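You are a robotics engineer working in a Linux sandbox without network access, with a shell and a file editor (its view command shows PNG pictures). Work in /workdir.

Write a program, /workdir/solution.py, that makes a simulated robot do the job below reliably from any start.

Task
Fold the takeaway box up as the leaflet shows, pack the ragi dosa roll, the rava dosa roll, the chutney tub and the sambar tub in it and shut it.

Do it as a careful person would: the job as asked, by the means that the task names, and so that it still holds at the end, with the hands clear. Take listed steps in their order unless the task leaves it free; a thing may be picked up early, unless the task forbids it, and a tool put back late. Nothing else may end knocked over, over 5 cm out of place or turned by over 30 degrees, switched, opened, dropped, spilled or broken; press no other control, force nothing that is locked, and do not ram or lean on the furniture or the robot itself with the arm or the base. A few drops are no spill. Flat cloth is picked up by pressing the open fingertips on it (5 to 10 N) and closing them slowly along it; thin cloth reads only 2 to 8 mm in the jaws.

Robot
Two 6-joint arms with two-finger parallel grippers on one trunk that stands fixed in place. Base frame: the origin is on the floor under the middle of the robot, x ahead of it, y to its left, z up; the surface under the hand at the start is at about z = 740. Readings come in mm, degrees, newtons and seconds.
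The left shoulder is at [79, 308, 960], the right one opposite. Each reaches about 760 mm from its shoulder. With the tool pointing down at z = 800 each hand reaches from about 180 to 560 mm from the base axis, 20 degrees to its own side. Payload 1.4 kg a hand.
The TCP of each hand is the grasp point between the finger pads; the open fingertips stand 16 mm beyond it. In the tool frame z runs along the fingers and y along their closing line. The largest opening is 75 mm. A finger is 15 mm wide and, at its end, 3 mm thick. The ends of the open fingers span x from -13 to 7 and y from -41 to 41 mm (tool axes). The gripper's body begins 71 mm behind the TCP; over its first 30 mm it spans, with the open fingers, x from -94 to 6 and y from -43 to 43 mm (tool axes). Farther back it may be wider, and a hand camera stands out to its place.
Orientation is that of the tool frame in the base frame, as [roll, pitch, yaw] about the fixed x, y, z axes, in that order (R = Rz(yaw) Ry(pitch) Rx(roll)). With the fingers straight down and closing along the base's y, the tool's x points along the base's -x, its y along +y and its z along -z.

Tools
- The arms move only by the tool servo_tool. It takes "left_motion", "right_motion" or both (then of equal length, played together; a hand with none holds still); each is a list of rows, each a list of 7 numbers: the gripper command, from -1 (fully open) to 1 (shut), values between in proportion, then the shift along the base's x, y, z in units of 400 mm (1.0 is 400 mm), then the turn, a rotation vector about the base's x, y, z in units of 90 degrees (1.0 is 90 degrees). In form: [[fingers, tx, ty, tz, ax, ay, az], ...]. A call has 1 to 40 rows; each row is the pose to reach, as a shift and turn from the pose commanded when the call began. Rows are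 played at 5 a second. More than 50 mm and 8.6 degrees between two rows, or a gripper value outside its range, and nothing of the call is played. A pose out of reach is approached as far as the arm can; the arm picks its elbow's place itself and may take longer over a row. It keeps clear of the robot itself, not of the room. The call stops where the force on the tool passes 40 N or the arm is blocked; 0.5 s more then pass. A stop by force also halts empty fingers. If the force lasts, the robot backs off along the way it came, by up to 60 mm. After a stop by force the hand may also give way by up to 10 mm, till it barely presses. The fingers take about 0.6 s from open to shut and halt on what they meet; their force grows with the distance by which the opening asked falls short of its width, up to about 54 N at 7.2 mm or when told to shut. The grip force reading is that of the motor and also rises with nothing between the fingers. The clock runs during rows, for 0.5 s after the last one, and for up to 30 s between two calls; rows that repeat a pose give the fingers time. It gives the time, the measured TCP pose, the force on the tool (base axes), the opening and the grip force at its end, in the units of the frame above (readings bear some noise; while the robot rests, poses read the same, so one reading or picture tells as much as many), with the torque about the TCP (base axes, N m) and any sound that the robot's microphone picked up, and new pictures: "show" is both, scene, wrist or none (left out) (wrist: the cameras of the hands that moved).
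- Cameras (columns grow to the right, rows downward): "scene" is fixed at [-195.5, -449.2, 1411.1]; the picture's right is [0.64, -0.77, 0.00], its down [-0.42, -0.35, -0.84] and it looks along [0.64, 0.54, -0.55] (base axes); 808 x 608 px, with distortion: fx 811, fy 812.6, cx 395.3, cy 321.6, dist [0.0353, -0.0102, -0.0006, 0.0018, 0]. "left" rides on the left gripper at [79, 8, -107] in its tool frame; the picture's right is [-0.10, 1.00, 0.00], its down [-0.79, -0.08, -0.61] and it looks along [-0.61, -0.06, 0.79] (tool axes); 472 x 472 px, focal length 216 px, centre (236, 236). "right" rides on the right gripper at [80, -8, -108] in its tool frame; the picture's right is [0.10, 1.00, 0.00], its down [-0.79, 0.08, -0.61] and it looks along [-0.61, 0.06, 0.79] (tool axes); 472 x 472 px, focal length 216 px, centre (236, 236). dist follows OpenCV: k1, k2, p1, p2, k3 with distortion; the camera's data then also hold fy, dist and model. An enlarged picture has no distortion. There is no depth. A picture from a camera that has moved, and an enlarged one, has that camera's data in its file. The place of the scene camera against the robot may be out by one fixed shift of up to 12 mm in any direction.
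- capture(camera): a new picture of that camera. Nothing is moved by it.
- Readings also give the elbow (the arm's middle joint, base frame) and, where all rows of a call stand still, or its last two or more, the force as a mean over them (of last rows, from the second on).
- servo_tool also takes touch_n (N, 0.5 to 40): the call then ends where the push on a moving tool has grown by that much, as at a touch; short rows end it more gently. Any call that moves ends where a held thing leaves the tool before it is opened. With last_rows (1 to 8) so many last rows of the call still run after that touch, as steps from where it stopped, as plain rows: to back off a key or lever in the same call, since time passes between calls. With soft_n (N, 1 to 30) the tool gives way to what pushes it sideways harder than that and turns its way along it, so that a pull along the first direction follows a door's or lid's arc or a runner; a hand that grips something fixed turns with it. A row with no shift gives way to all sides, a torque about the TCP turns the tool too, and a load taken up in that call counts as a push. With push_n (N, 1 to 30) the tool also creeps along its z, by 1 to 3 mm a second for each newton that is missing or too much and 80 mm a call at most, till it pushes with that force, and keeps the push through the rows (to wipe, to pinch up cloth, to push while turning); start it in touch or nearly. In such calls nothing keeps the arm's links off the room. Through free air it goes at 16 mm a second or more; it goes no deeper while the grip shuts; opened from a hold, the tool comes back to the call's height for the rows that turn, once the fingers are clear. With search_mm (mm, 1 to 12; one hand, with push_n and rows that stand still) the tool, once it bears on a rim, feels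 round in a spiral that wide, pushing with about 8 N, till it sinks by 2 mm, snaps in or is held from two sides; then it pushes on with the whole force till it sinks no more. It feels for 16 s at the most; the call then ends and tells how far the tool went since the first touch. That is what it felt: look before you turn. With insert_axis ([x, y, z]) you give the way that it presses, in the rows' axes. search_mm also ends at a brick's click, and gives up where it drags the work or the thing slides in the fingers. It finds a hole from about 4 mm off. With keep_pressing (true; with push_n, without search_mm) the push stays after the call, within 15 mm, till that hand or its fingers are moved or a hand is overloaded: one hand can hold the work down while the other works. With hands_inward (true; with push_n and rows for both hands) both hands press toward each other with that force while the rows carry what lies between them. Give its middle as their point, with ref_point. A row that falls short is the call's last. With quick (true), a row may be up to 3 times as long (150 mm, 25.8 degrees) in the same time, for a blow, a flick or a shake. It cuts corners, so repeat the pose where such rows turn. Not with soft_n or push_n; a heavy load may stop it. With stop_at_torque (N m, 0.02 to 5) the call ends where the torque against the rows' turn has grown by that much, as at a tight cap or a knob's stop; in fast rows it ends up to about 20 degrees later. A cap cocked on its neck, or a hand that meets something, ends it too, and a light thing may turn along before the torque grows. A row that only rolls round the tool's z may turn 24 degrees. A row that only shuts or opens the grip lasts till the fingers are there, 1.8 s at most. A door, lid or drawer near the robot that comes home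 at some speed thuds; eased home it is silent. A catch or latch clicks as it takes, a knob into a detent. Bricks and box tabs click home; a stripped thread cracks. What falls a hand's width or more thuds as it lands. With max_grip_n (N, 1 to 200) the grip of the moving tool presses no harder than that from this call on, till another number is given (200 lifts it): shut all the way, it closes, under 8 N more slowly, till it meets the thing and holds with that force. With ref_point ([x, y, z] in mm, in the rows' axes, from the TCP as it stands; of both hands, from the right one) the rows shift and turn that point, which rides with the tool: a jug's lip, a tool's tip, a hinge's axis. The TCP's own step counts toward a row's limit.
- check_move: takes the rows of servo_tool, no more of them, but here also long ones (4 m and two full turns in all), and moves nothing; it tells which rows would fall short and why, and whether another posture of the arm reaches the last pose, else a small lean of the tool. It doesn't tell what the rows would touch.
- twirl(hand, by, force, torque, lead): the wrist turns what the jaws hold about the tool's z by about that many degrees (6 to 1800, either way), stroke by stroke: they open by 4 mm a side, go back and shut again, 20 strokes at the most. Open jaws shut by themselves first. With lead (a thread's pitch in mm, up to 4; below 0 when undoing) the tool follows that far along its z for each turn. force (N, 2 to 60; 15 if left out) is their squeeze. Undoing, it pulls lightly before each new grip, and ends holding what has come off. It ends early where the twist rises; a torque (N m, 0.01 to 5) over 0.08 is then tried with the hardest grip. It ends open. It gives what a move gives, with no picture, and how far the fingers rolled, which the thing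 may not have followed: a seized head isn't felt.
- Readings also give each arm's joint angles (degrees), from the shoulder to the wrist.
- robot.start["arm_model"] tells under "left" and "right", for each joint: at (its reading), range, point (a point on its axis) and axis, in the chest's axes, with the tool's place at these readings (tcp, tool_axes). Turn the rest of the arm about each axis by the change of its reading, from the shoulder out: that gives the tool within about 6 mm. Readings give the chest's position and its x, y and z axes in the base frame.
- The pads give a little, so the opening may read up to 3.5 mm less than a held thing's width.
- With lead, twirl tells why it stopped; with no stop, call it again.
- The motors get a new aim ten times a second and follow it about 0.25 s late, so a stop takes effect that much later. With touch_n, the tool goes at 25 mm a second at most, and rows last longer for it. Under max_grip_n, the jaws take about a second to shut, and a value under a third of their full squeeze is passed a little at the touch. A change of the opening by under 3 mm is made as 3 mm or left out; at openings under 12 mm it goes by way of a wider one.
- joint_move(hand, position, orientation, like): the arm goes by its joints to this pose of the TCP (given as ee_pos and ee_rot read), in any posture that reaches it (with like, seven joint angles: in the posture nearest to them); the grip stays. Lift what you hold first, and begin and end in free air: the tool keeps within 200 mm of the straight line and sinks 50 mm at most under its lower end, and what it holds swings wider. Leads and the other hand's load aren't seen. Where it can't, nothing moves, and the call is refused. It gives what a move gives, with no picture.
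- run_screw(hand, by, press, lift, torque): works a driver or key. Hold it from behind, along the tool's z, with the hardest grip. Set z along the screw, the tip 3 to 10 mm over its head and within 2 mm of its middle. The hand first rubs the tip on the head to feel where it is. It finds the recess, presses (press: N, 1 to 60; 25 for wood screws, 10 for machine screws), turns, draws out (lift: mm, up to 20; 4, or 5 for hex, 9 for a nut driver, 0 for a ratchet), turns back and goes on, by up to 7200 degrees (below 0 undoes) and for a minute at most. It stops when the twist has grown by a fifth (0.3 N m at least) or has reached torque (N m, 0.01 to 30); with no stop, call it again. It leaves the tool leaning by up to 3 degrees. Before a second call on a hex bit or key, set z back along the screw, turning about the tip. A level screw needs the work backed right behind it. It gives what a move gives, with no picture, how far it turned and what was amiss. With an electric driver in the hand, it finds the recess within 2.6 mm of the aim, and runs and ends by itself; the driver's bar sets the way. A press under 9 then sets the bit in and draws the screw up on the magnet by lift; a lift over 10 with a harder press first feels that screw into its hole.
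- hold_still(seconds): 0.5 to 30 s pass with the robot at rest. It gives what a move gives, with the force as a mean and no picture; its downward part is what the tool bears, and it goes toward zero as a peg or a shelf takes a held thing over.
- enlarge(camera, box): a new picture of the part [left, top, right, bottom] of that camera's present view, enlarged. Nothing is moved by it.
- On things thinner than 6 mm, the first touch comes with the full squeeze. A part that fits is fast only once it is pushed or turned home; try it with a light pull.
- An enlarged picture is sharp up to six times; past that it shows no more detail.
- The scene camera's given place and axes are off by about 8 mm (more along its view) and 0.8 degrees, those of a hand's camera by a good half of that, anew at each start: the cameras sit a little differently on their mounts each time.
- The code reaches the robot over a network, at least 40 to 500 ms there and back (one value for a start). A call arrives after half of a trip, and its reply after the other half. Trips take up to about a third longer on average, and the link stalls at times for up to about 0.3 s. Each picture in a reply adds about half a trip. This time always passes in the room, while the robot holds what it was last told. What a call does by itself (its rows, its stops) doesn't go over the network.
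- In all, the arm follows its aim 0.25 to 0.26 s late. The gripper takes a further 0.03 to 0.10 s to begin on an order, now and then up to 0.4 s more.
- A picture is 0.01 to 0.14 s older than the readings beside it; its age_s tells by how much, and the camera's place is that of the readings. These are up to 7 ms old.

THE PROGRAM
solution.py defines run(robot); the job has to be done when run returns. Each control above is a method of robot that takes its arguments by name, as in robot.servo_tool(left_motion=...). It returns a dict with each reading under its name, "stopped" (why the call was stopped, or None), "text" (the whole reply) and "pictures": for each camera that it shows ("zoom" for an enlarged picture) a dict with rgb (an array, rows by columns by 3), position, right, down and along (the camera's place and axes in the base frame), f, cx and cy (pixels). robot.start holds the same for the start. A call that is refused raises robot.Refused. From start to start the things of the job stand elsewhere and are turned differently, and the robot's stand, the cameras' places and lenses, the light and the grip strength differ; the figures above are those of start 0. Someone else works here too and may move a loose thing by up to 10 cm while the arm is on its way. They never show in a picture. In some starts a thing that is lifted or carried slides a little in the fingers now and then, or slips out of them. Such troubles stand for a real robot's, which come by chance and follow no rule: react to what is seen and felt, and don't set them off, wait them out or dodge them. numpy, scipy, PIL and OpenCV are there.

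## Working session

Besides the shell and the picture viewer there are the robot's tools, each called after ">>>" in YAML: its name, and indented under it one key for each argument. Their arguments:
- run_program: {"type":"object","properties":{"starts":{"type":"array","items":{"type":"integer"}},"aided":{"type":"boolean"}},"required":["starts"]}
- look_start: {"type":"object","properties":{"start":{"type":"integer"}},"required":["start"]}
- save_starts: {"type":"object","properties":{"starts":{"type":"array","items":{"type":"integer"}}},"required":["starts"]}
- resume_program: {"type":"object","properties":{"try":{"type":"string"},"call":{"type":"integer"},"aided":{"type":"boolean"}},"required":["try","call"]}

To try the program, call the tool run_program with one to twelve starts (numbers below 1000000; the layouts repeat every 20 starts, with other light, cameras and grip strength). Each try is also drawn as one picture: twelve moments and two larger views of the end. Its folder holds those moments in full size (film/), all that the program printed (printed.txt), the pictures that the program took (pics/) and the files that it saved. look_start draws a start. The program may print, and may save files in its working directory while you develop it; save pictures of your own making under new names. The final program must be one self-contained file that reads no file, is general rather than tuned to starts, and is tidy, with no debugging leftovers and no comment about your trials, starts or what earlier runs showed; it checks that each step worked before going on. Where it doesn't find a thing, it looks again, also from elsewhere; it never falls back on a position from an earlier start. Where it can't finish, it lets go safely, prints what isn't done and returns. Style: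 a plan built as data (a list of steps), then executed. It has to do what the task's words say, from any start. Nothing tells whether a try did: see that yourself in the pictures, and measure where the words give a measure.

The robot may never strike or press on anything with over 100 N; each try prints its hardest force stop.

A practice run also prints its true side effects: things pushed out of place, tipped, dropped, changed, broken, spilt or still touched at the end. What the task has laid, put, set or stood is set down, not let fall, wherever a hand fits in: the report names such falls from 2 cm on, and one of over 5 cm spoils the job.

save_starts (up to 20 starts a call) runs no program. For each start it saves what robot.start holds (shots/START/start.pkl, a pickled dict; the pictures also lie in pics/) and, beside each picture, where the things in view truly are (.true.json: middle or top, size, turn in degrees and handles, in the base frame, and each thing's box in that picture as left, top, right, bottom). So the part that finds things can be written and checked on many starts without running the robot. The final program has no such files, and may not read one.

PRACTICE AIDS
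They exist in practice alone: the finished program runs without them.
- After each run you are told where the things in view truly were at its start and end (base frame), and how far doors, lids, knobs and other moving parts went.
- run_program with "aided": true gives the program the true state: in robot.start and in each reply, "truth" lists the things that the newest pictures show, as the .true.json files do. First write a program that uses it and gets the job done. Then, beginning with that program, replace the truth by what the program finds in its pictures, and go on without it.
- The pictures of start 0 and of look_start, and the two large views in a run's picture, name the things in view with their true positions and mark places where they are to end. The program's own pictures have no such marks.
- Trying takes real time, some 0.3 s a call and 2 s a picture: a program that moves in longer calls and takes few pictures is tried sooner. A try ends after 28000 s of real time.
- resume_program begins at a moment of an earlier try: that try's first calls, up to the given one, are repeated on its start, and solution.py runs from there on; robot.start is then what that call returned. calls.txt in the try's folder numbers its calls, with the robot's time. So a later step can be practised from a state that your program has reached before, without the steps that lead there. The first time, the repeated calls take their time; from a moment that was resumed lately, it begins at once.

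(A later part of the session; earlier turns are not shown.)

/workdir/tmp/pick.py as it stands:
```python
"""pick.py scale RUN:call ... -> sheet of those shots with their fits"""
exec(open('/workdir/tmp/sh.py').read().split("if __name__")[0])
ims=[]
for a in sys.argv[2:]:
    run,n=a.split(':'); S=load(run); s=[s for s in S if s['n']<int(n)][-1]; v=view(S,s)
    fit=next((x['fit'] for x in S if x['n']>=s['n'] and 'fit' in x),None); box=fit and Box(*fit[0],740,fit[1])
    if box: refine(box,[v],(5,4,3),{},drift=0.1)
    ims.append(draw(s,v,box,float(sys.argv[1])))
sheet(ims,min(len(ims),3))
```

```bash
cd /workdir; cat runs/086_start139/printed.txt | cut -c1-900; grep -nE "survey|top|ear|confirm" runs/086_start139/detail.txt | sed -n 1,60p | cut -c1-230
```

```text
158s rs 91 (90) | 260s ls 89 (89) | 320s lfe 86 (88) | 369s rfe 87 (7) | 429s lbe 88 (88) | 496s rbe 32 (32) | 550s rbe 91 (90) | front wall: stopped in row 2 (left hand): the force on the tool passed its limit at 46 N (the readings are from after the stop); the commanded pose is now the measured one
653s fw 18 (50) | front wall: the box is not where it was
698s fw 14 (50) | 833s fw 43 (51) | 968s fw 19 (24) | front wall: stopped in row 2 (right hand): the force on the tool passed its limit at 40 N (the readings are from after the stop); the commanded pose is now the measured one
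1066s fw 21 (26) | 1177s fw 21 (26) | 1289s fw 24 (27) | 1400s fw 25 (29) | Stopped, as it did not come out as it should. Not done: roll the front wall over the ears; raise the back wall and the lid; fold the lid's wings; fold the lid's flap; pack the ragi dosa roll; pack the rava dosa roll; pack the chutney tub; pack the sambar tub; lower the lid, wings inside; shut the lid, flap inside
12:[31 t=52] confirm [334. 139. 174.] [-15.4   0.8   1. ] [0.89] [ 0.2  0.2 -0.   0.3  0.5 -0.2]
13:[42 t=76] survey [386. 102. 174.] [-8.2  7.4  1.8] [0.88, 0.9]
15:[44 t=81] confirm [388. 108. 173.] [-5.8 12.7  1.5] [0.91] [-0.3  0.   0.  -0.2 -0.5 -3.6]
16:[49 t=90] confirm [378. 102. 174.] [-16.    6.6   1.7] [0.89] [ 0.2  0.2  0.1  0.9  0.6 -0.5]
55:[96 t=158] survey [384. 104. 174.] [-8.7  6.7  1.7] [0.87, 0.88] rs=91 rfe=-39 rbe=-39
58:[98 t=164] confirm [388. 106. 174.] [-5.1  8.8  1.7] [0.82] [-0.2 -0.3 -0.  -0.3 -0.2 -0.2] rs=91 rfe=-39 rbe=-39
59:[106 t=179] confirm [353.  59. 170.] [-4.1  8.3  2.1] [0.89] [ 0.1  0.3  0.  -0.3  0.1  0.4] rs=91 rfe=-39 rbe=-39
60:[111 t=189] confirm [348.  54. 170.] [-12.7   2.3   2. ] [0.88] [ 0.2  0.3 -0.1  0.4  0.4  0.5] rs=91 rfe=-39 rbe=-39
102:[161 t=260] survey [357.  59. 170.] [-7.7  6.7  1.3] [0.87, 0.86] rs=89 rfe=-37 rbe=-40 ls=89 lfe=-41 lbe=-39
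104:[161 t=260] arrange left front ear [357.3  58.7 170.3] 33 None
105:[163 t=265] confirm [360.  60. 170.] [-5.   7.7  1.2] [0.86] [-0.1  0.1  0.  -0.2 -0.1  0.6] rs=88 rfe=-37 rbe=-40 ls=90 lfe=-41 lbe=-39
106:[168 t=275] confirm [355.  56. 171.] [-10.8   2.8   1.7] [0.78] [ 0.2  0.5 -0.   0.4  0.3  1.7] rs=88 rfe=-37 rbe=-40 ls=89 lfe=-41 lbe=-39
107:[170 t=280] left front ear left {'ls': 90, 'lfe': -27} {'ls': 90, 'lfe': 163} 29 lbe=-40 lfe=-26 ls=88 rbe=-40 rs=86
108:[173 t=293]   top 2 lbe=-41 lfe=155 ls=88 rbe=-40 rs=86
109:[185 t=320] survey [357.  59. 171.] [-8.   6.   1.4] [0.86, 0.85] rs=88 rfe=-37 rbe=-40 ls=88 lfe=86 lbe=-40
111:[185 t=320] arrange right front ear [357.   59.  171.4] 30 None
112:[187 t=324] confirm [360.  59. 171.] [-4.9  6.4  1.5] [0.88] [ 0.   0.2  0.  -0.3 -0.   0.2] rs=88 rfe=-37 rbe=-40 ls=88 lfe=86 lbe=-40
113:[192 t=333] confirm [353.  58. 171.] [-12.2   4.9   1.4] [0.76] [-0.1 -0.2  0.1  0.6  0.1 -0.5] rs=87 rfe=-38 rbe=-40 ls=88 lfe=86 lbe=-40
114:[194 t=337] right front ear left {'rs': 90, 'rfe': -23} {'rs': 90, 'rfe': 41} 26 lbe=-39 lfe=88 ls=88 rbe=-40 rfe=-24 rs=91
115:[196 t=343]   top 2 lbe=-39 lfe=88 ls=88 rbe=-40 rfe=40 rs=91
116:[208 t=369] survey [357.  60. 171.] [-7.   6.7  1.2] [0.89, 0.9] lf=-3(0) rs=90 rfe=87(7) rbe=-40 ls=89 lfe=86 lbe=-40
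118:[208 t=369] arrange left back ear [357.   59.7 171.2] 21 None
119:[210 t=373] confirm [351.  56. 171.] [-13.3   3.1   1.2] [0.84] [ 0.4 -0.1  0.   0.6  0.3 -0.2] lf=-3(0) rs=91 rfe=87(7) rbe=-40 ls=89 lfe=86 lbe=-40
120:[215 t=384] confirm [357.  59. 171.] [-8.   6.3  1.3] [0.87] [ 0.1 -0.2  0.1 -0.6 -0.3 -0.8] lf=-3 rs=91 rfe=87(7) rbe=-40 ls=87 lfe=86 lbe=-40
121:[217 t=388] left back ear right {'ls': 90, 'lbe': -40} {'ls': 90, 'lbe': 163} 17 lbe=-40 lfe=88 ls=90 rfe=7 rs=90
122:[220 t=402]   top 2 lbe=158 lfe=88 ls=91 rbe=-40 rfe=7 rs=90
123:[232 t=429] survey [358.  58. 171.] [-7.3  6.   1.9] [0.9, 0.87] lf=-4(0) rs=91 rfe=86(7) rbe=-40 ls=91 lfe=86 lbe=88
125:[232 t=429] arrange right back ear [357.7  58.  170.9] 16 [390.  60. 180.]
126:[234 t=434] confirm [361.  59. 171.] [-4.2  6.8  2. ] [0.78] [-0.  -0.2 -0.  -0.3 -0.1 -0.9] lf=-4 rs=92 rfe=86(7) rbe=-40 ls=91 lfe=86 lbe=88
127:[242 t=449] confirm [380.  58. 179.] [-13.7   6.4   1.2] [0.76] [0.3 0.4 0.1 0.9 0.1 2.1] lf=-4 rs=91 rfe=86(7) rbe=-40 ls=91 lfe=86 lbe=88
128:[247 t=457] confirm [390.  62. 179.] [-3.6 10.   1.4] [0.76] [-0.  -0.6  0.1 -0.9 -0.3  2.6] lf=-4 rs=91 rfe=86(7) rbe=-41 ls=91 lfe=86 lbe=88
129:[249 t=462] right back ear right {'rs': 90, 'rbe': -26} {'rs': 90, 'rbe': 70} 16 lfe=88 ls=90 rbe=-27 rfe=7 rs=90
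130:[251 t=470]   top 2 lbe=88 lfe=88 ls=90 rbe=69 rfe=7 rs=90
131:[263 t=496] survey [385.  59. 180.] [-9.4  7.3  1.7] [0.87, 0.9] rs=92 rfe=87(7) rbe=32 ls=91 llw=-3(0) lfe=86 lbe=89
133:[263 t=496] arrange right back ear [384.6  59.3 179.7] 28 None
134:[265 t=500] confirm [380.  56. 180.] [-14.2   3.9   1.7] [0.89] [0.1 0.2 0.  0.4 0.3 1.2] rs=91 rfe=87(7) rbe=32 ls=91 llw=-3 lfe=86 lbe=89
135:[270 t=509] confirm [387.  59. 180.] [-6.6  7.4  2.1] [0.82] [ 0.1 -0.5  0.  -0.7 -0.3  1.8] rs=91 rfe=87(7) rbe=33 ls=91 llw=-3 lfe=86 lbe=89
136:[272 t=513] right back ear right {'rs': 90, 'rbe': 32} {'rs': 90, 'rbe': 163} 24 lfe=88 ls=90 rbe=32 rfe=7 rs=90
137:[274 t=523]   top 2 lbe=88 lfe=88 ls=90 rbe=162 rfe=7 rs=88
138:[286 t=550] survey [386.  59. 180.] [-8.4  8.2  1.7] [0.87, 0.89] rs=91 rfe=88(7) rbe=91 ls=91 llw=-3(0) lfe=86 lbe=89
141:[288 t=553] confirm [376.  57. 179.] [-18.2   5.7   1.4] [0.8] [-0.1  0.   0.2  0.9  0.2  4.6] rs=91 rfe=88(7) rbe=91 ls=92 llw=-3 lfe=86 lbe=89
157:[305 t=574] confirm [389.  60. 180.] [-5.5  9.   1.6] [0.77] [ 0.  -0.3 -0.  -1.1 -0.3 -0.3] rs=91 rfe=88(7) rbe=91 ls=91 llw=-3 lfe=86 lbe=89
159:[314 t=590] confirm [388.  59. 180.] [-5.4  7.7  1.7] [0.62] [-0.8 -0.1 -0.   0.1  0.1 -5.5] rs=91 rfe=88(7) rbe=91 ls=91 llw=-3 lfe=86 lbe=89
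179:[355 t=653] survey [386.  50. 179.] [-7.1  5.6  2.3] [0.85, 0.89, 0.82, 0.88] fw=47 wt=3(16) iw=51(32) rs=82 rfe=89(80) rbe=91 ls=91 llw=-3(0) lfe=86(89) lbe=89
182:[357 t=658] confirm [379.  52. 178.] [-14.4   7.6   1.5] [0.55] [-0.2 -0.1  0.2  0.7 -0.2  0.1] fw=48 wt=3(16) iw=51(32) rs=82 rfe=89(80) rbe=91 ls=91 llw=-3 lfe=86(89) lbe=89
183:[359 t=660] confirm [383.  52. 177.] [-10.1   7.8   0.3] [0.54] [-0.3 -0.2  0.1  0.3 -0.2  0. ] fw=48 wt=3(16) iw=51(32) rs=82 rfe=89(80) rbe=91 ls=91 llw=-3 lfe=86(89) lbe=89
184:[377 t=698] survey [387.  49. 179.] [-6.3  5.4  2.3] [0.84, 0.91, 0.87, 0.9] fw=44(50) wt=54(16) iw=-1(32) rs=82 rfe=89(80) rbe=92 ls=91 llw=-3(0) lfe=87 lbe=89
187:[379 t=705] confirm [380.  47. 179.] [-12.6   2.9   2.3] [0.84] [ 0.3  0.3  0.   0.6  0.2 -1.1] fw=44(50) wt=54(16) iw=-1(32) rs=81 rfe=89(80) rbe=92 ls=91 llw=-3 lfe=87 lbe=89
188:[387 t=719] confirm [390.  61. 189.] [-13.9   5.9   0.9] [0.68] [-0.3 -0.5  0.  -0.  -0.1  1.7] fw=44(48) wt=54(16) iw=-1(32) rs=82(88) rfe=89(86) rbe=92 ls=91 llw=-3 lfe=87 lbe=89
204:[404 t=740] confirm [400.  64. 190.] [-4.5  8.9  2.3] [0.65] [-0.1 -0.1 -0.  -0.9 -0.3 -0.3] fw=44(48) wt=54(16) iw=-1(32) rs=82(88) rfe=89(86) rbe=92 ls=91 llw=-3 lfe=87 lbe=89
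248:[467 t=833] survey [311. 312. 180.] [-14.7   3.9   1.2] [0.9, 0.77, 0.88, 0.85] fw=56(51) wt=72(32) iw=28(77) rs=83(89) rfe=90(86) rbe=91(72) ls=91 llw=-5 lfe=90 lbe=87
251:[469 t=845] confirm [307. 310. 179.] [-18.9   1.8   0.3] [0.65] [-0.   0.6  0.   0.4  0.2  4.1] fw=56(51) wt=72(32) iw=28(77) rs=83(89) rfe=90(86) rbe=91 ls=92 llw=-5 lfe=90 lbe=87
252:[477 t=861] confirm [371.  82. 189.] [-16.    2.    0.4] [0.73] [-0.6 -0.6 -0.  -0.1 -0.2  4.2] fw=56(51) wt=72(32) iw=28(77) rs=83(89) rfe=90(86) rbe=91 ls=92 llw=-5 lfe=90 lbe=87
267:[493 t=880] confirm [381.  89. 190.] [-6.2  8.6  1.5] [0.81] [-0.5 -0.6  0.  -0.9 -0.6 -2.5] fw=56(51) wt=72(32) iw=28(77) rs=83(89) rfe=90(86) rbe=91(72) ls=92 llw=-5 lfe=90 lbe=87
310:[552 t=968] survey [380.  88. 190.] [-7.4  7.7  2.4] [0.88, 0.9, 0.88, 0.88] fw=19(24) wt=83(30) iw=18(70) rs=84 rfe=91(69) rbe=91 ls=91 llw=-6 lfe=90 lbe=86
313:[554 t=972] confirm [370.  80. 190.] [-17.3   0.4   2.4] [0.79] [-0.7 -0.7  0.2  0.9  0.7  1.1] fw=19(24) wt=83(30) iw=18(70) rs=84 rfe=91(69) rbe=91 ls=91 llw=-6 lfe=90 lbe=86
330:[572 t=994] confirm [379.  87. 191.] [-7.6  7.5  2.9] [0.77] [-0.4 -0.1  0.  -0.9 -0.6 -2.1] fw=19(24) wt=83(30) iw=18(70) rs=84 rfe=91(69) rbe=91(72) ls=91 llw=-6 lfe=90 lbe=86
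356:[619 t=1066] survey [381.  86. 190.] [-7.3  7.2  1.6] [0.88, 0.86, 0.88, 0.88] fw=21(26) wt=83(29) iw=17(69) rs=83 rfe=92(68) rbe=91 ls=91 llw=-6 lfe=91 lbe=86
359:[621 t=1070] confirm [371.  78. 189.] [-16.7  -1.1   1.4] [0.78] [-0.7 -0.5  0.2  0.8  0.7  1.1] fw=21(26) wt=83(29) iw=17(69) rs=82 rfe=92(68) rbe=91 ls=91 llw=-6 lfe=91 lbe=86
374:[637 t=1090] confirm [377.  82. 190.] [-10.7   3.2   1.7] [0.62] [-0.7  0.1  0.  -0.5 -0.4 -4.2] fw=21(26) wt=83(29) iw=17(69) rs=82 rfe=92(68) rbe=91(72) ls=91 llw=-6 lfe=91 lbe=86
```

```bash
cd /workdir; cat s/d_eyes.py; cat s/b_box.py
```

```text
# ------------------------------------------------------------------ seeing

TABLE = 740.0
CAMERA = np.array([79.5, 0, -123.5])  # from the fingertips, in the tool's axes
FINGERTIPS = np.array([[5.5, -39, -2.5], [5.5, 39, -2.5]])  # where that camera sees the open fingers end
HAND_ERROR = np.array([0.7, 0.7, 0.7, 3, 3, 3])  # turn and shift that the joints' zeros leave unexplained
CARD_COLOUR = np.array([0.145, 0.255, np.log(180)])
ZERO_ERROR = np.radians([0.7, 0.8, 1, 2.5, 2.5, 4])
COLOURS = {"table": (0.6, 0.1, 0.25, 0.22), "green": (-0.5, 0.8, 0.35, 0.5), "orange": (0.56, 0.95, 0.22, 0.58),
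           "golden": (0.31, 0.62, 0.17, 0.22), "brown": (0.235, 0.235, 0.065, 0.09), "steel": (0.05, 0.11, 0.09, 0.1)}


def ramp(value, low, high):
    return np.clip((value - low) / (high - low), 0, 1)


def edge_table():
    """Points along the panels' edges, and the half planes that bound each panel."""
    points, fences = [], np.zeros((len(NAMES), 6, 3))
    for index, (parent, crease, away, outline) in enumerate(PANELS.values()):
        outline = np.array(outline, float)
        for k, (a, b) in enumerate(zip(outline, np.roll(outline, -1, axis=0))):
            out = unit((b - a)[::-1] * [1, -1])
            out *= np.sign(out @ (a - outline.mean(axis=0)))
            fences[index, k] = *out, out @ a
            if parent is None or abs((a - crease) @ away) + abs((b - crease) @ away) > 1:
                count = int(norm(b - a) / 8)
                points += [(index, *(a + (b - a) * (i + 0.5) / count), *unit(b - a)) for i in range(count)]
    points = np.array(points)
    return points[:, 0].astype(int), points[:, 1:3], points[:, 3:], fences


EDGE_PANEL, EDGE_POINT, EDGE_WAY, FENCES = edge_table()
CORNERS = np.array([(outline + outline[-1:] * 2)[:6] for _, _, _, outline in PANELS.values()])
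HANGS_ON = np.eye(len(NAMES), dtype=bool)
for child, parent in enumerate(PARENTS):
    HANGS_ON[child] |= HANGS_ON[parent]


def sample(image, pixels):
    pixels = np.asarray(pixels, np.float32) - 0.5
    return cv2.remap(image, pixels.reshape(len(pixels), -1, 2), None, cv2.INTER_LINEAR).reshape(pixels.shape[:-1])


def colours(picture):
    """For each pixel, as logarithms: red over green, green over blue, and brightness."""
    rgb = picture["rgb"].astype(np.float32)
    if picture.get("dist") is not None:
        lens = np.array([[picture["f"], 0, picture["cx"]], [0, picture.get("fy", picture["f"]), picture["cy"]], [0, 0, 1]])
        rgb = cv2.undistort(rgb, lens, np.array(picture["dist"], float))
    light = np.log(cv2.GaussianBlur(rgb, (0, 0), 0.8) + 4)
    return np.dstack([light[..., :2] - light[..., 1:], light.max(axis=-1)])


def tint_of(pictures):
    """A camera's colour cast: first guessed from the grey gripper, then told by the card."""
    pixels = np.array([colours(picture) for picture in pictures])
    card = np.median(pixels[:, 330:460, 190:290], axis=(0, 1, 2)) + CARD_COLOUR
    pixels = pixels[:, :240:2, ::2]
    for _ in range(4):
        near = pixels[(norm((pixels - card)[..., :2]) < 0.08) & (pixels[..., 2] > np.log(100))]
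        card = np.median(near, axis=0) if len(near) > 500 else np.r_[card[:2], CARD_COLOUR[2]]
    return card - CARD_COLOUR


class View:
    """A picture from a hand's camera, sorted by colour, with the place from which it was taken."""

    def __init__(self, picture, hand, q, other_arm, tint, mount):
        self.f, self.centre = picture["f"], np.array([picture["cx"], picture["cy"]], float)
        tip, R = forward(hand, q, true=False)[:2]
        self.hand, self.q, self.mount, self.error = hand, q, mount, np.zeros(6)
        self.offset, self.facing = (picture["position"] - tip) @ R, [picture[k] for k in ("right", "down", "along")] @ R
        self.shift(0)

        red, yellow, bright = np.moveaxis(colours(picture) - tint, -1, 0).astype(np.float32, order="C")
        shade = ramp(bright, np.log(150), np.log(100))
        self.red, self.yellow = red, yellow
        self.card = ramp(yellow - 0.09 * shade, 0.15, 0.22) * ramp(red - 0.3 * yellow, 0.42, 0.2) * ramp(red, -0.08, 0.06)
        boxed = cv2.morphologyEx(self.card + self.like("green") + self.like("orange"), cv2.MORPH_CLOSE, np.ones((27, 27)))
        self.verdict = self.card - (1 - self.card) * np.maximum(boxed < 0.5, self.like("table"))
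        self.slopes = [cv2.Sobel(bright, -1, dx, 1 - dx) / 8 for dx in (1, 0)]

        self.dark = (np.hypot(red, yellow - 0.03) < 0.19) & (bright < np.log(105))
        self.hidden = cv2.morphologyEx(self.dark.astype(np.uint8), cv2.MORPH_OPEN, np.ones((3, 3)))
        self.hide(other_arm, RADII + 6)

    def hide(self, centres, radii):
        """Leave out what these balls cover."""
        for pixel, depth, radius in zip(*self.project(centres), np.resize(radii, len(centres))):
            if depth > radius:
                cv2.circle(self.hidden, pixel.astype(int).tolist(), int(radius * self.f / depth), 1, -1)
        self.clear = 1 - cv2.dilate(self.hidden, np.ones((7, 7))).astype(np.float32)
        self.votes = cv2.resize(self.verdict * (1 - self.hidden), None, fx=0.25, fy=0.25, interpolation=cv2.INTER_AREA)

    def shift(self, change):
        """Correct the hand's pose: a turn about its fingertips (degrees) and a shift."""
        self.error = self.error + change
        tip, R, self.joint_points, self.joint_axes = forward(self.hand, self.q)
        self.tip, self.R = tip + self.error[3:], Rotation.from_rotvec(self.error[:3], degrees=True).as_matrix() @ R
        self.eye, self.axes = self.tip + self.R @ (self.offset + self.mount), self.facing @ self.R.T

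    def like(self, colour):
        red, yellow, red_spread, yellow_spread = COLOURS[colour]
        return ramp(np.hypot((self.red - red) / red_spread, (self.yellow - yellow) / yellow_spread), 1.3, 0.7)

    def project(self, points):
        seen = (points - self.eye) @ self.axes.T
        return self.centre + self.f * seen[..., :2] / np.maximum(seen[..., 2:], 1), seen[..., 2]

    def rays(self, pixels):
        return (pixels - self.centre) / self.f @ self.axes[:2] + self.axes[2]

    def mount_error(self):
        """How far the camera sits from its given place, told by where the open fingertips show."""
        lines, sums = [], []
        for fingertip in self.tip + FINGERTIPS @ self.R.T:
            left, top = self.project(fingertip)[0].astype(int) - 26
            rows, columns = np.nonzero(self.hidden[top:top + 52, left:left + 52])
            if not len(rows) or rows.min() < 2:
                return np.full(3, np.nan)
            top += rows.min() - 2
            rows, columns = np.nonzero(self.dark[top:top + 20, left:left + 52])
            end = [left + columns[rows <= rows.min() + 1].mean() + 0.5, top + rows.min()]
            ray = unit(self.rays(np.array(end)))
            lines.append(np.eye(3) - np.outer(ray, ray))
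            sums.append(lines[-1] @ (fingertip - self.eye))
        return self.mount + np.linalg.solve(sum(lines), sum(sums)) @ self.R

    def cast(self, shifts, axes, pixels):
        """Which panel each pixel shows (-1 for none), and at what depth."""
        eye = np.einsum("pk,pkj->pj", self.eye - shifts, axes)[:, None]
        rays = self.rays(pixels) @ axes
        depth = -eye[..., 2] / (rays[..., 2] + 1e-9)
        flat = eye[..., :2] + times(depth, rays[..., :2])
        inside = (flat @ np.swapaxes(FENCES[..., :2], 1, 2) <= FENCES[:, None, :, 2] + 1).all(axis=-1)
        depth = np.where(inside & (depth > 0), depth, 1e6)
        return np.where(depth.min(axis=0) < 1e6, depth.argmin(axis=0), -1), depth.min(axis=0)

    def edges(self, shifts, axes):
        """The box's edges that should show: panel, point, pixel, direction across, and whether it is an outline."""
        points = shifts[EDGE_PANEL] + np.einsum("nij,nj->ni", axes[EDGE_PANEL, :, :2], EDGE_POINT)
        pixels, depth = self.project(points)
        keep = (depth > 30) & (np.abs(pixels - self.centre) < self.centre - 4).all(axis=1)
        keep &= sample(self.clear, pixels) > 0.5
        panel, points, pixels, depth = EDGE_PANEL[keep], points[keep], pixels[keep], depth[keep]
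        ways = np.einsum("nij,nj->ni", axes[panel, :, :2], EDGE_WAY[keep])
        across = unit((self.project(points + ways)[0] - pixels + 1e-9)[:, ::-1] * [1, -1])
        shown, reach = self.cast(shifts, axes, np.concatenate([pixels, pixels + 3 * across, pixels - 3 * across]))
        _, ahead, behind = shown.reshape(3, -1)
        outline = (ahead < 0) != (behind < 0)
        tilt = np.abs(dot(axes[ahead, :, 2], axes[behind, :, 2]))
        step = np.maximum(*(np.abs(dot(points - shifts[beside], axes[beside, :, 2])) for beside in (ahead, behind)))
        keep = (reach[:len(depth)] > depth - 4) & (outline | (tilt < cos(30)) | (step > 5))
        across *= np.where(behind < 0, -1, 1)[:, None]
        faces = axes[panel, :, 2] * CARD / 2
        points = points + times(outline * np.sign(dot(self.project(points + faces)[0] - pixels, across)), faces)
        return panel[keep], points[keep], self.project(points[keep])[0], across[keep], outline[keep]

    def contrast(self, pixels, across, outline, reach):
        """How much each edge shows at each whole offset within reach."""
        if not len(pixels):
            return np.zeros((0, 2 * reach + 1))
        line = pixels[:, None] + np.arange(-reach - 3, reach + 4)[:, None] * across[:, None]
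        slope = np.abs(sum(sample(image, line) * across[:, k:k + 1] for k, image in enumerate(self.slopes)))
        crease = np.tanh(cv2.filter2D(slope, -1, np.array([[1, 2, 3, 2, 1]]) / 9) / 0.05)
        card = sample(self.card, line)
        rim = cv2.filter2D(card, -1, np.array([[1, 2, 3, 0, -3, -2, -1]]) / 6)
        inner = crease * cv2.filter2D(card, -1, np.ones((1, 7)) / 7)
        return (np.where(outline[:, None], rim, inner) * sample(self.clear, line))[:, 3:-3]

    def support(self, shifts, axes):
        """How well each of the box's edges shows just where it should, and which of them are outlines."""
        _, _, pixels, across, outline = self.edges(shifts, axes)
        return (self.contrast(pixels, across, outline, 2) * [0.8, 1, 1, 1, 0.8]).max(axis=1), outline

    def cover(self, shifts, axes):
        """The votes within the box's silhouette: 1 for card, -1 for something else, 0 where the robot is."""
        mask = np.zeros(self.votes.shape, np.uint8)
        pixels, depth = self.project(shifts[:, None] + CORNERS @ np.swapaxes(axes[..., :2], 1, 2))
        for outline in (pixels.clip(-8000, 8000) * 4 - 8).astype(np.int32)[depth.min(axis=1) > 5]:
            cv2.fillConvexPoly(mask, outline, 1, shift=4)
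        return self.votes[mask > 0]


def refine(box, views, reaches, slack, drift=40.0, learn=False):
    """Move the box, its creases and the cameras till the model's edges lie on those in the pictures.

    slack: how far each crease may be off; drift: how far the box may be; learn: find the joints' zeros too.
    """
    start = np.r_[box.origin[:2], box.yaw, [box.angles[name] for name in NAMES]]
    spreads = np.r_[drift, drift, drift / 2.5, [slack.get(name, 0.7) for name in NAMES],
                    np.tile(ZERO_ERROR, 2), np.tile(HAND_ERROR, len(views))]
    now, zeros = start.copy(), len(start)
    for reach in reaches:
        shifts, axes = box.frames()
        hinges, lines = shifts + np.einsum("pij,pj->pi", axes, CREASES), np.einsum("pij,pj->pi", axes, CREASE_LINES)
        lines[0] = 0
        normal = np.diag(spreads ** -2)
        pull = -np.concatenate([now - start, *ZEROS.values()] + [view.error for view in views]) / spreads ** 2
        for k, view in enumerate(views):
            panel, points, pixels, across, outline = view.edges(shifts, axes)
            contrast = view.contrast(pixels, across, outline, reach)
            offsets = np.arange(-reach, reach + 1)
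            peak = np.argmax(contrast * (1 - 0.5 * np.abs(offsets) / reach), axis=1)
            near = np.maximum(contrast - 0.5 * contrast.max(axis=1, initial=0)[:, None], 0)
            near *= np.abs(offsets - offsets[peak, None]) <= 2
            miss = near @ offsets / (near.sum(axis=1) + 1e-6)
            weight = ramp(contrast[np.arange(len(peak)), peak], 0.25, 0.7) * np.where(outline, 1, 0.4 * (reach < 9))
            weight /= (1 + (3 * miss / reach) ** 2) * (2 + reach / 3) ** 2
            sideways = across @ view.axes[:2] - times(dot(across, pixels - view.centre) / view.f, view.axes[2])
            gain = times(view.f / view.project(points)[1], sideways)

            def swing(pivots, directions):
                return dot(np.cross(points[:, None] - pivots, gain[:, None]), directions)

            J = np.zeros((len(panel), len(spreads)))
            J[:, :3] = np.c_[gain[:, :2], np.radians(swing(box.origin, UP))]
            J[:, 3:zeros] = np.radians(swing(hinges, lines)) * HANGS_ON[panel]
            J[:, zeros + 6 * HANDS.index(view.hand):][:, :6] = -swing(view.joint_points, view.joint_axes) * learn
            J[:, zeros + 12 + 6 * k:][:, :6] = -np.c_[np.radians(swing(view.tip, np.eye(3))), gain]
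            normal += J.T @ times(weight, J)
            pull += J.T @ (weight * miss)
        change = np.linalg.solve(normal, pull)
        now += change[:zeros]
        parts = change[zeros:].reshape(-1, 6)
        for hand, part in zip(HANDS, parts):
            ZEROS[hand] += part * learn
        for view, part in zip(views, parts[2:]):
            view.shift(part)
        box = Box(*now[:3], box.origin[2], dict(zip(NAMES, now[3:])))
    return box


def calibrate(box, views):
    """Fit the box and the joints' zeros, afresh, to pictures from many postures."""
    for zeros in ZEROS.values():
        zeros[:] = 0
    for view in views:
        view.shift(-view.error)
    return refine(box, views, (24, 16, 16, 12, 12, 8, 8, 5, 4, 3, 3), {}, learn=True)


def overlap(box, views):
    return sum(view.cover(*box.frames()).sum() for view in views)


def likeness(box, views):
    return overlap(box, views) + sum(3 * np.sum(view.support(*box.frames())[0] - 0.35) for view in views)


def fits(box, view):
    """How well a picture bears the box out, from 0 to 1; a picture that shows none of it says nothing against it."""
    votes, (support, outline) = view.cover(*box.frames()), view.support(*box.frames())
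    return min((votes.sum() + 40) / (np.abs(votes).sum() + 40), (support[outline].sum() + 8) / (outline.sum() + 8))


def slide(box, views):
    """Shift and turn the box, in ever smaller steps, till it covers the most card."""
    for step in np.repeat((48, 24, 12, 6), 3):
        moves = np.array(list(itertools.product((0, -step, step), repeat=3))) * [1, 1, 0.25]
        box = max((box.moved(*box.place + move) for move in moves), key=lambda box: overlap(box, views))
    return box


FRONT_CREASES = {"front wall": range(0, 91, 10), "wall top": (0, 30, 55, 75, 90), "inner wall": (0, 30, 50, 70, 90)}
BACK_CREASES = {"back wall": range(0, 91, 6), "lid": range(-10, 96, 5)}
LID_CREASES = [{"back wall": range(30, 93, 5), "lid": range(20, 97, 4)}] + [
    {name: range(10, 111, 5)} for name in ("left lid wing", "right lid wing", "lid flap")]
ALL_CREASES = [BACK_CREASES, FRONT_CREASES] + [
    {name: range(-80, 161, 5)} for name in NAMES[1:] if name not in {**BACK_CREASES, **FRONT_CREASES}]


def scan(box, views, loose):
    """Try the loose creases at all their angles. loose: groups of {crease: angles} that are tried together."""
    for group in loose:
        options = [box] + [box.folded(dict(zip(group, angles))) for angles in itertools.product(*group.values())]
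        options[1:] = sorted(options[1:], key=lambda box: -overlap(box, views))[:60]
        box = options[np.argmax([likeness(option, views) + 6 * (option is box) for option in options])]
    return box


def find_again(guesses, views, loose):
    """The box as the pictures show it, from guesses of its place and its creases, the likeliest first."""
    slack = {**dict.fromkeys(NAMES, 2.0), **{name: 10.0 for group in loose for name in group}}
    found = []
    for guess, sliding in [(guesses[0], False)] + [(guess, True) for guess in guesses]:
        for view in views:
            view.shift(-view.error)
        box = scan(slide(guess, views) if sliding else guess, views, loose)
        box = scan(refine(slide(box, views) if sliding else box, views, (14, 10, 7, 5), slack), views, loose)
        box = refine(box, views, (8, 5, 4, 3), slack)
        found.append((likeness(box, views), box))
        if all(fits(box, view) > 0.8 for view in views):
            break
    return refine(max(found, key=lambda pair: pair[0])[1], views, (4, 3, 3), slack)


# The table as seen from above.
GRAIN = 4.0
FARTHEST = 760.0  # nothing of the job is sought beyond the arms' reach
GRID = np.stack(np.meshgrid(np.arange(60, 960, GRAIN), np.arange(-760, 760, GRAIN), indexing="ij"), axis=-1)


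def from_above(views, layer, height):
    """A colour layer of the pictures, laid on a level plane; near pictures count most."""
    points, total, weight = np.dstack([GRID, np.full(GRID.shape[:2], height)]), 0, 1e-3
    for view in views:
        pixels, depth = view.project(points)
        share = sample(view.clear, pixels) * (depth > 0) * (300 / norm(points - view.eye)) ** 4
        total, weight = total + share * sample(layer(view).astype(np.float32), pixels), weight + share
    return (total / weight).astype(np.float32)


def stencil(reach, shape):
    """A function of a thing's own (u, v), drawn at the grid's grain."""
    line = GRAIN * np.arange(-(reach // GRAIN), reach // GRAIN + 1)
    return shape(*np.meshgrid(line, line, indexing="ij")).astype(np.float32)


def match(pairs, yaws, taken=()):
    """The (x, y, yaw), away from places that are taken, at which all these stencils lie best on their maps, and how well."""
    best, allowed = (-np.inf, None), np.all([GRID[..., 0] < FARTHEST] + [norm(GRID - place) > 27 for place in taken], axis=0)
    for yaw in yaws:
        score = allowed
        for layer, shape in pairs:
            shape = cv2.warpAffine(shape, cv2.getRotationMatrix2D((len(shape) // 2,) * 2, float(yaw), 1), shape.shape)
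            score = score * cv2.filter2D(layer, -1, shape, borderType=cv2.BORDER_CONSTANT).clip(0) ** (1 / len(pairs))
        if score.max() > best[0]:
            row, column = np.unravel_index(np.argmax(score), score.shape)
            near = np.s_[max(row - 2, 0):row + 3, max(column - 2, 0):column + 3]
            peak = np.maximum(score[near] - score.max() + 0.1 * abs(score.max()), 1e-9)
            best = (score.max(), np.r_[np.tensordot(peak, GRID[near]) / peak.sum(), yaw])
    return best[1], best[0]


def inside_less_round(inside, round_):
    return inside / inside.sum() - round_ / round_.sum()


def blank_shape(u, v):
    beyond = np.stack([u, v], axis=-1) @ FENCES[:, None, :, :2].swapaxes(2, 3) - FENCES[:, None, None, :, 2]
    beyond = beyond.max(axis=-1).min(axis=0)
    return inside_less_round(beyond < 3, (beyond >= 3) & (beyond < 30))


def lid_shape(u, v):
    return inside_less_round(np.abs(np.hypot(u, v) - 21) < 6, np.abs(np.hypot(u, v) - 36) < 5)


def band_shape(u, v):
    return inside_less_round((np.abs(u) < 15) & (np.abs(v) < 15), np.abs(np.hypot(u, v) - 30) < 6)


def roll_shape(u, v):
    beyond = np.maximum(np.abs(u) - 16, np.abs(v) - 70)
    return inside_less_round((beyond < -1) & (np.abs(v) > 22), np.abs(beyond - 8) < 5)


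def platter_shape(u, v):
    beyond = np.maximum(np.abs(u) - 62, np.abs(v) - 92)
    return inside_less_round(beyond < 0, np.abs(beyond - 12) < 9)


ROLL, TUB, PLATTER = (32, 140, 25), (56, 56, 28), (125, 185, 8)
# name: size, height at which it shows, and its marks, each as weights of colours and a shape
LOOKS = {
    "ragi dosa roll": (ROLL, 21, [({"green": 1}, band_shape), ({"brown": 1}, roll_shape)]),
    "rava dosa roll": (ROLL, 21, [({"green": 1}, band_shape), ({"golden": 1}, roll_shape)]),
    "chutney tub": (TUB, 28, [({"green": 1}, lid_shape)]),
    "sambar tub": (TUB, 28, [({"orange": 1.3}, lid_shape)]),
    "platter": (PLATTER, 6, [({"table": -0.7, "steel": 0.6}, platter_shape)]),
}


class Thing:
    """A roll, a tub or the platter: where it lies; a roll's length is square to its yaw."""

    def __init__(self, name, x, y, yaw, bottom):
        self.size, self.yaw, self.foot = np.array(LOOKS[name][0], float), yaw, np.array([x, y, bottom])
        local = np.array(list(itertools.product(*(np.linspace(-s / 2, s / 2, int(s / 12) + 2) for s in self.size))))
        if "tub" in name:
            local[:, :2] *= np.minimum(1, self.size[0] / 2 / (norm(local[:, :2]) + 1e-6))[:, None]
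        self.points = self.foot + UP * self.size[2] / 2 + local @ turn(UP, yaw).T


def spot(name, views, taken):
    """Where the pictures show a thing, as (x, y, yaw), and how surely."""
    size, height, marks = LOOKS[name]
    pairs = [(from_above(views, lambda view: sum(k * view.like(colour) for colour, k in weights.items()), TABLE + height),
              stencil(size[1] * 0.6 + 25, shape)) for weights, shape in marks]
    pose, score = match(pairs, [0] if size is TUB else range(0, 180, 8), taken)
    return (pose, score) if size is TUB else match(pairs, pose[2] + np.arange(-6, 6.1, 1.5), taken)


def read_table(views, taken):
    """The x of the table's near edge, and points on whatever stands up behind the things that are known."""
    table = from_above(views, lambda view: view.like("table"), TABLE) > 0.4
    table = cv2.morphologyEx(table.astype(np.uint8), cv2.MORPH_OPEN, np.ones((3, 3)))
    labels, stats = cv2.connectedComponentsWithStats(table)[1:3]
    table = table * (stats[labels, cv2.CC_STAT_AREA] > 1500)
    top = cv2.fillConvexPoly(np.zeros_like(table), cv2.convexHull(cv2.findNonZero(table)), 1)
    edge = GRID[np.argmax(top.sum(axis=1) > 0.6 * top.sum(axis=1).max()), 0, 0]
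    strange = cv2.erode(top, np.ones((9, 9))) & (1 - table) & (GRID[..., 0] > edge + 250)
    strange = cv2.morphologyEx(strange & (cKDTree(taken[:, :2]).query(GRID)[0] > 14), cv2.MORPH_OPEN, np.ones((9, 9)))
    columns = np.nonzero(strange.any(axis=0))[0][::3]
    foot = np.c_[GRID[np.argmax(strange[:, columns], axis=0), columns], np.full(len(columns), TABLE)]
    return edge, np.vstack([foot + rise * np.array([0.3, 0, 1]) for rise in range(0, 300, 15)])

# ----------------------------------------------------------------- the box

# In the box's frame u runs across and v toward the lid, from the middle of the base.
CARD = 3.0
SIDE_U, END_V, EAR_V, WALL = 91.6, 96.5, 93.2, 53.1
LID_V, FLAP_V, WING_U = 149.6, 332.8, 87.0


def panel_table():
    """name: (parent, point on the crease, direction away from the crease, outline), all as it lies flat."""
    def strip(u0, v0, u1, v1):
        return [(-u0, v0), (u0, v0), (u1, v1), (-u1, v1)]

    table = {
        "base": (None, (0, 0), (0, 1), strip(SIDE_U, -END_V, SIDE_U, END_V)),
        "front wall": ("base", (0, -END_V), (0, -1), strip(93.5, -END_V, 93.5, -149.7)),
        "wall top": ("front wall", (0, -149.7), (0, -1), strip(89.5, -149.7, 89.5, -156.3)),
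        "inner wall": ("wall top", (0, -156.3), (0, -1), strip(89.5, -156.3, 86.5, -207.5)),
        "back wall": ("base", (0, END_V), (0, 1), strip(92, END_V, 92, LID_V)),
        "lid": ("back wall", (0, LID_V), (0, 1), strip(WING_U, LID_V, WING_U, FLAP_V)),
        "lid flap": ("lid", (0, FLAP_V), (0, 1), strip(82, FLAP_V, 70, 377)),
    }
    for s, side in SIDES.items():
        table[f"{side} side"] = ("base", (s * SIDE_U, 0), (s, 0),
                                 [(s * SIDE_U, -94), (s * 144.8, -94), (s * 144.8, 94), (s * SIDE_U, 94)])
        wing = [(WING_U, 155), (110, 167), (125, 184), (133, 204), (133, 307), (WING_U, 325)]
        table[f"{side} lid wing"] = ("lid", (s * WING_U, 0), (s, 0), [(s * u, v) for u, v in wing])
        for t, end in ENDS.items():
            ear = [(95, EAR_V), (143, EAR_V), (143, 133), (133, 153), (95, 153)]
            table[f"{side} {end} ear"] = (f"{side} side", (0, t * EAR_V), (0, t), [(s * u, t * v) for u, v in ear])
    return table


SIDES, ENDS = {1: "right", -1: "left"}, {-1: "front", 1: "back"}
PANELS = panel_table()
NAMES = list(PANELS)
PARENTS = [NAMES.index(parent or "base") for parent, _, _, _ in PANELS.values()]
CREASES = np.array([(*crease, 0.0) for _, crease, _, _ in PANELS.values()])
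CREASE_LINES = np.array([(away[1], -away[0], 0.0) for _, _, away, _ in PANELS.values()])


def signs(name):
    """On which side of the base a panel hangs, along u and along v."""
    return np.sign(np.mean(PANELS[name][3], axis=0)).astype(int).tolist()


def spread(outline, step=10):
    """Points all over a convex outline."""
    outline = np.array(outline, np.float32)
    rim = [np.linspace(a, b, int(norm(b - a) / step) + 1, endpoint=False)
           for a, b in zip(outline, np.roll(outline, -1, axis=0))]
    grid = itertools.product(*(np.arange(lo + step, hi, step) for lo, hi in zip(outline.min(0), outline.max(0))))
    inside = [p for p in grid if cv2.pointPolygonTest(outline, (float(p[0]), float(p[1])), False) > 0]
    return np.vstack(rim + [np.reshape(inside, (-1, 2))])


PANEL_POINTS = {name: spread(panel[3]) for name, panel in PANELS.items()}


class Box:
    """Where the box stands and how far each panel is folded."""

    def __init__(self, x, y, yaw, level, angles=None):
        self.origin, self.yaw, self.place = np.array([x, y, level], float), yaw, np.array([x, y, yaw], float)
        self.U, self.V = heading(yaw), heading(yaw + 90)
        self.angles, self.cache = {**dict.fromkeys(PANELS, 0.0), **(angles or {})}, None

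    def moved(self, x, y, yaw):
        return Box(x, y, yaw, self.origin[2], self.angles)

    def folded(self, angles):
        return Box(*self.origin[:2], self.yaw, self.origin[2], {**self.angles, **angles})

    def at(self, u, v, z=0.0):
        return self.origin + times(u, self.U) + times(v, self.V) + times(z, UP)

    def frames(self):
        """For each panel, the shift and axes that take its flat (u, v, 0) into the room."""
        if self.cache is None:
            bends = turn(CREASE_LINES, [self.angles[name] for name in NAMES])
            shifts, axes = [self.origin + UP * CARD / 2], [np.column_stack([self.U, self.V, UP])]
            for parent, crease, bend in zip(PARENTS[1:], CREASES[1:], bends[1:]):
                axes.append(axes[parent] @ bend)
                shifts.append(shifts[parent] + (axes[parent] - axes[-1]) @ crease)
            self.cache = np.array(shifts), np.array(axes)
        return self.cache

    def frame(self, name):
        return [part[NAMES.index(name)] for part in self.frames()]

    def on(self, name, flat):
        shift, axes = self.frame(name)
        return shift + np.asarray(flat, float) @ axes[:, :2].T

    def points(self, without=()):
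        return np.vstack([self.on(name, PANEL_POINTS[name]) for name in PANELS if name not in without])

    def change_to(self, other):
        """Shift and turn that take points on this box to the same points on the other."""
        spin = turn(UP, other.yaw - self.yaw)
        return other.origin - spin @ self.origin, spin
```

```bash
cd /workdir; cat tmp/sh.py; python3 tmp/pick.py 1.6 086_start139:203 086_start139:208 2>&1 | tail -3; grep -n capture runs/086_start139/calls.txt | awk -F'[: ]' '$2>195 && $2<212'
```

```text
"""load the shots of a run: views(run, a, b)"""
import sys,pickle,os,time
os.chdir('/workdir')
src=open('/workdir/solution.py').read(); G={}; exec(src,G); globals().update({k:v for k,v in G.items() if not k.startswith('__')})
def load(run):
    import glob
    f=glob.glob(f'runs/{run}*/shots.pkl' if '_' not in run else f'runs/{run}/shots.pkl')[0]; S=pickle.load(open(f,'rb'))
    files=sorted(glob.glob(f[:-9]+'pics/*_left.png')+glob.glob(f[:-9]+'pics/*_right.png'),key=lambda p:int(os.path.basename(p).split('_')[0]))[-len(S):]
    class Lazy(dict):
        def __missing__(d,k): return cv2.imread(d['file'])[...,::-1]
    for s,p in zip(S,files):
        if 'rgb' not in s['args'][0]: s['args']=(Lazy(s['args'][0],file=p),*s['args'][1:])
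    return S
def view(S,s):
    last=next(x for x in S if x['lens'] and len(x['lens'])==2 and x['n']>=s['n']) if any(x['lens'] and x['n']>=s['n'] for x in S) else S[-1]
    z=s['zeros'] if np.any(s['zeros']['left']) else next(x for x in S if np.any(x['zeros']['left']))['zeros']
    for h in HANDS: ZEROS[h][:]=z[h]
    return View(*s['args'],*last['lens'][s['args'][1]])
def views(S,a,b):
    return [view(S,s) for s in S if a<=s['n']<=b]
def draw(s,v,box=None,scale=1.5):
    im=np.ascontiguousarray(s['args'][0]['rgb'][...,::-1]); im=cv2.resize(im,None,fx=scale,fy=scale)
    if box is not None:
        _,_,px,_,ol=v.edges(*box.frames())
        for p,o in zip(px,ol): cv2.circle(im,(p*scale).astype(int).tolist(),1,(0,255,0) if o else (255,128,0),-1)
    cv2.putText(im,str(s['n'])+s['args'][1][0],(4,16),0,0.55,(255,255,255),2)
    return im
def sheet(ims,cols,name='tmp/m.png'):
    while len(ims)%cols: ims.append(ims[0]*0)
    cv2.imwrite(name,np.vstack([np.hstack(ims[i:i+cols]) for i in range(0,len(ims),cols)]))
def tbox(s):
    k=s['known']; b=k['takeaway box']
    return Box(*b['centre'][:2],b['yaw'],740,{n:k[n]['now'] for n in NAMES if n in k and 'now' in k[n]})
if __name__=='__main__':
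    S=load(sys.argv[1]); a,b=int(sys.argv[2]),int(sys.argv[3]); ims=[]
    sel=[s for s in S if a<=s['n']<=b]
    for i,s in enumerate(sel):
        v=view(S,s); fit=next((x['fit'] for x in S if x['n']>=s['n'] and 'fit' in x),None)
        box=fit and Box(*fit[0],740,fit[1])
        if box: refine(box,[v],(5,4,3),{},drift=0.1)
        ims.append(draw(s,v,box,float(sys.argv[4]) if len(sys.argv)>4 else 1))
    sheet(ims,min(len(ims),4 if len(ims)>4 else 2 if len(ims)==4 else 3))
204:204 361.3 s capture
207:207 367.0 s capture
210:210 373.4 s capture
```

View /workdir/tmp/m.png

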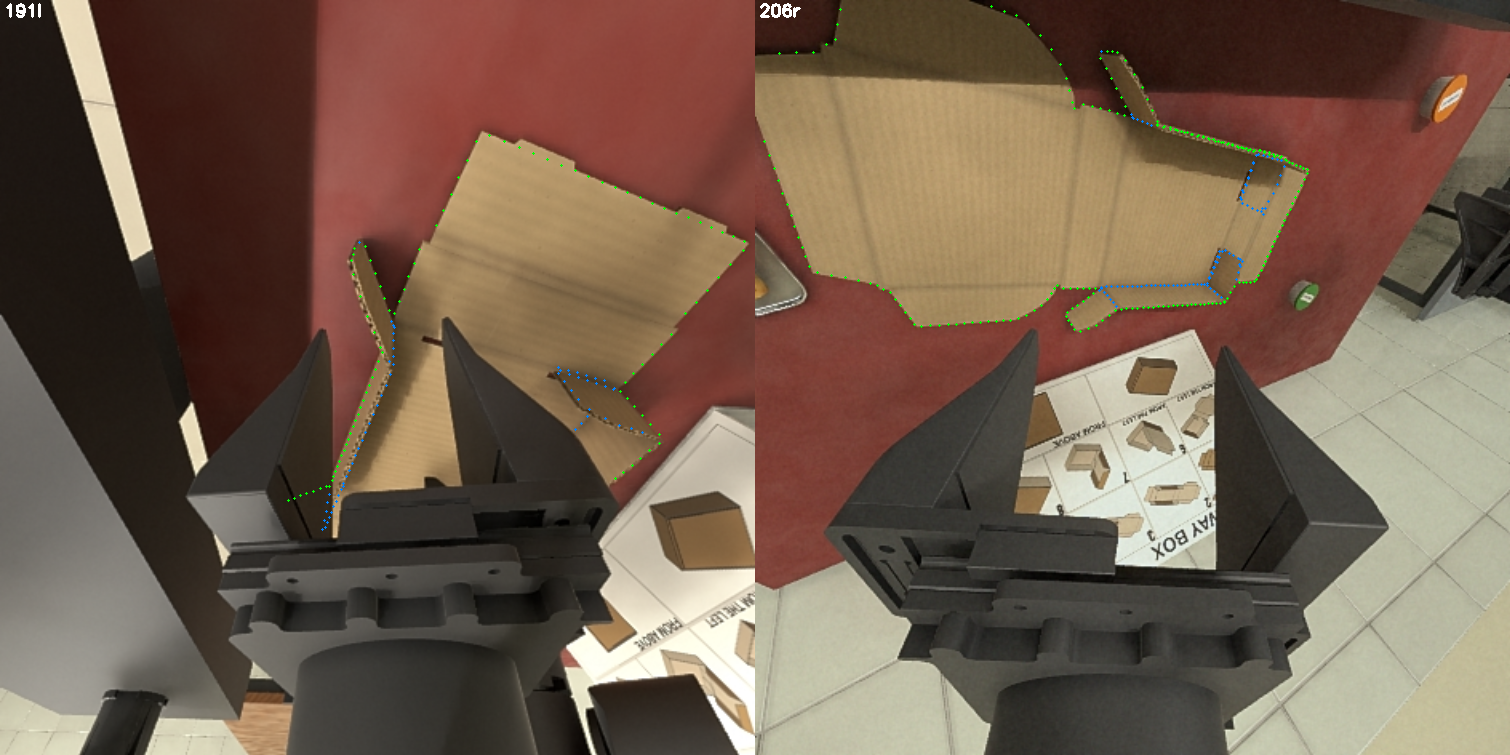

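```bash
cd /workdir; python3 - <<'E'
import re,glob
for f in sorted(glob.glob('runs/08[456]_start*/detail.txt')):
    out=[];seen=set()
    for l in open(f):
        if '] survey' not in l: continue
        for n,e,t in re.findall(r'(\w+)=(-?\d+)\((-?\d+)\)',l):
            if abs(int(e)-int(t))>11 and (n,t) not in seen:
                seen.add((n,t)); out.append(f"{re.search(r't=(\d+)',l).group(1)}:{n}={e}({t})")
    if out: print(f[5:-11],' '.join(out))
E
```

```text
084_start62 1334:llw=100(87) 1514:lf=72(91)
084_start71 1298:rlw=74(62) 1665:rlw=104(90) 1665:llw=103(89)
084_start79 2049:lf=65(90)
084_start82 1683:llw=104(88) 1701:rlw=103(88)
084_start83 1457:rlw=106(87) 1457:llw=101(89)
084_start87 980:llw=-60(60)
084_start88 1575:rlw=104(88)
084_start89 1658:llw=102(88)
084_start90 1698:llw=103(88)
084_start93 1278:rlw=103(87)
084_start96 1292:rlw=103(88) 1292:llw=104(88)
085_start100 746:wt=-3(13) 746:iw=23(6) 1619:wt=88(76) 1619:iw=89(103)
085_start101 1169:llw=102(87)
085_start105 1786:rlw=110(88) 1786:llw=101(88)
085_start106 1816:llw=101(88)
085_start107 1460:rlw=106(87) 1460:llw=104(89)
085_start110 1069:rlw=78(63) 1661:llw=101(88)
085_start114 1585:rlw=108(88)
085_start117 717:wt=-11(12) 717:iw=30(5) 1611:llw=107(88)
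085_start118 1274:llw=43(69)
086_start100 1492:llw=105(88)
086_start104 1234:rlw=65(78)
086_start112 1584:llw=101(88)
086_start115 1233:rlw=100(88) 1233:llw=107(88)
086_start118 1676:llw=102(88)
086_start122 1382:llw=102(89) 1442:rlw=100(88)
086_start123 1459:llw=106(88)
086_start129 1739:llw=105(87)
086_start133 1368:llw=108(88)
086_start137 1535:llw=105(88)
086_start139 369:rfe=87(7) 653:wt=3(16) 653:iw=51(32) 833:wt=72(32) 833:iw=28(77) 833:rbe=91(72) 968:wt=83(30) 968:iw=18(70) 968:rfe=91(69) 1066:wt=83(29) 1066:iw=17(69) 1066:rfe=92(68) 1177:iw=56(71) 1177:rfe=92(70) 1289:wt=49(31) 1289:iw=58(74) 1400:iw=60(75) 1400:rfe=92(73)
```

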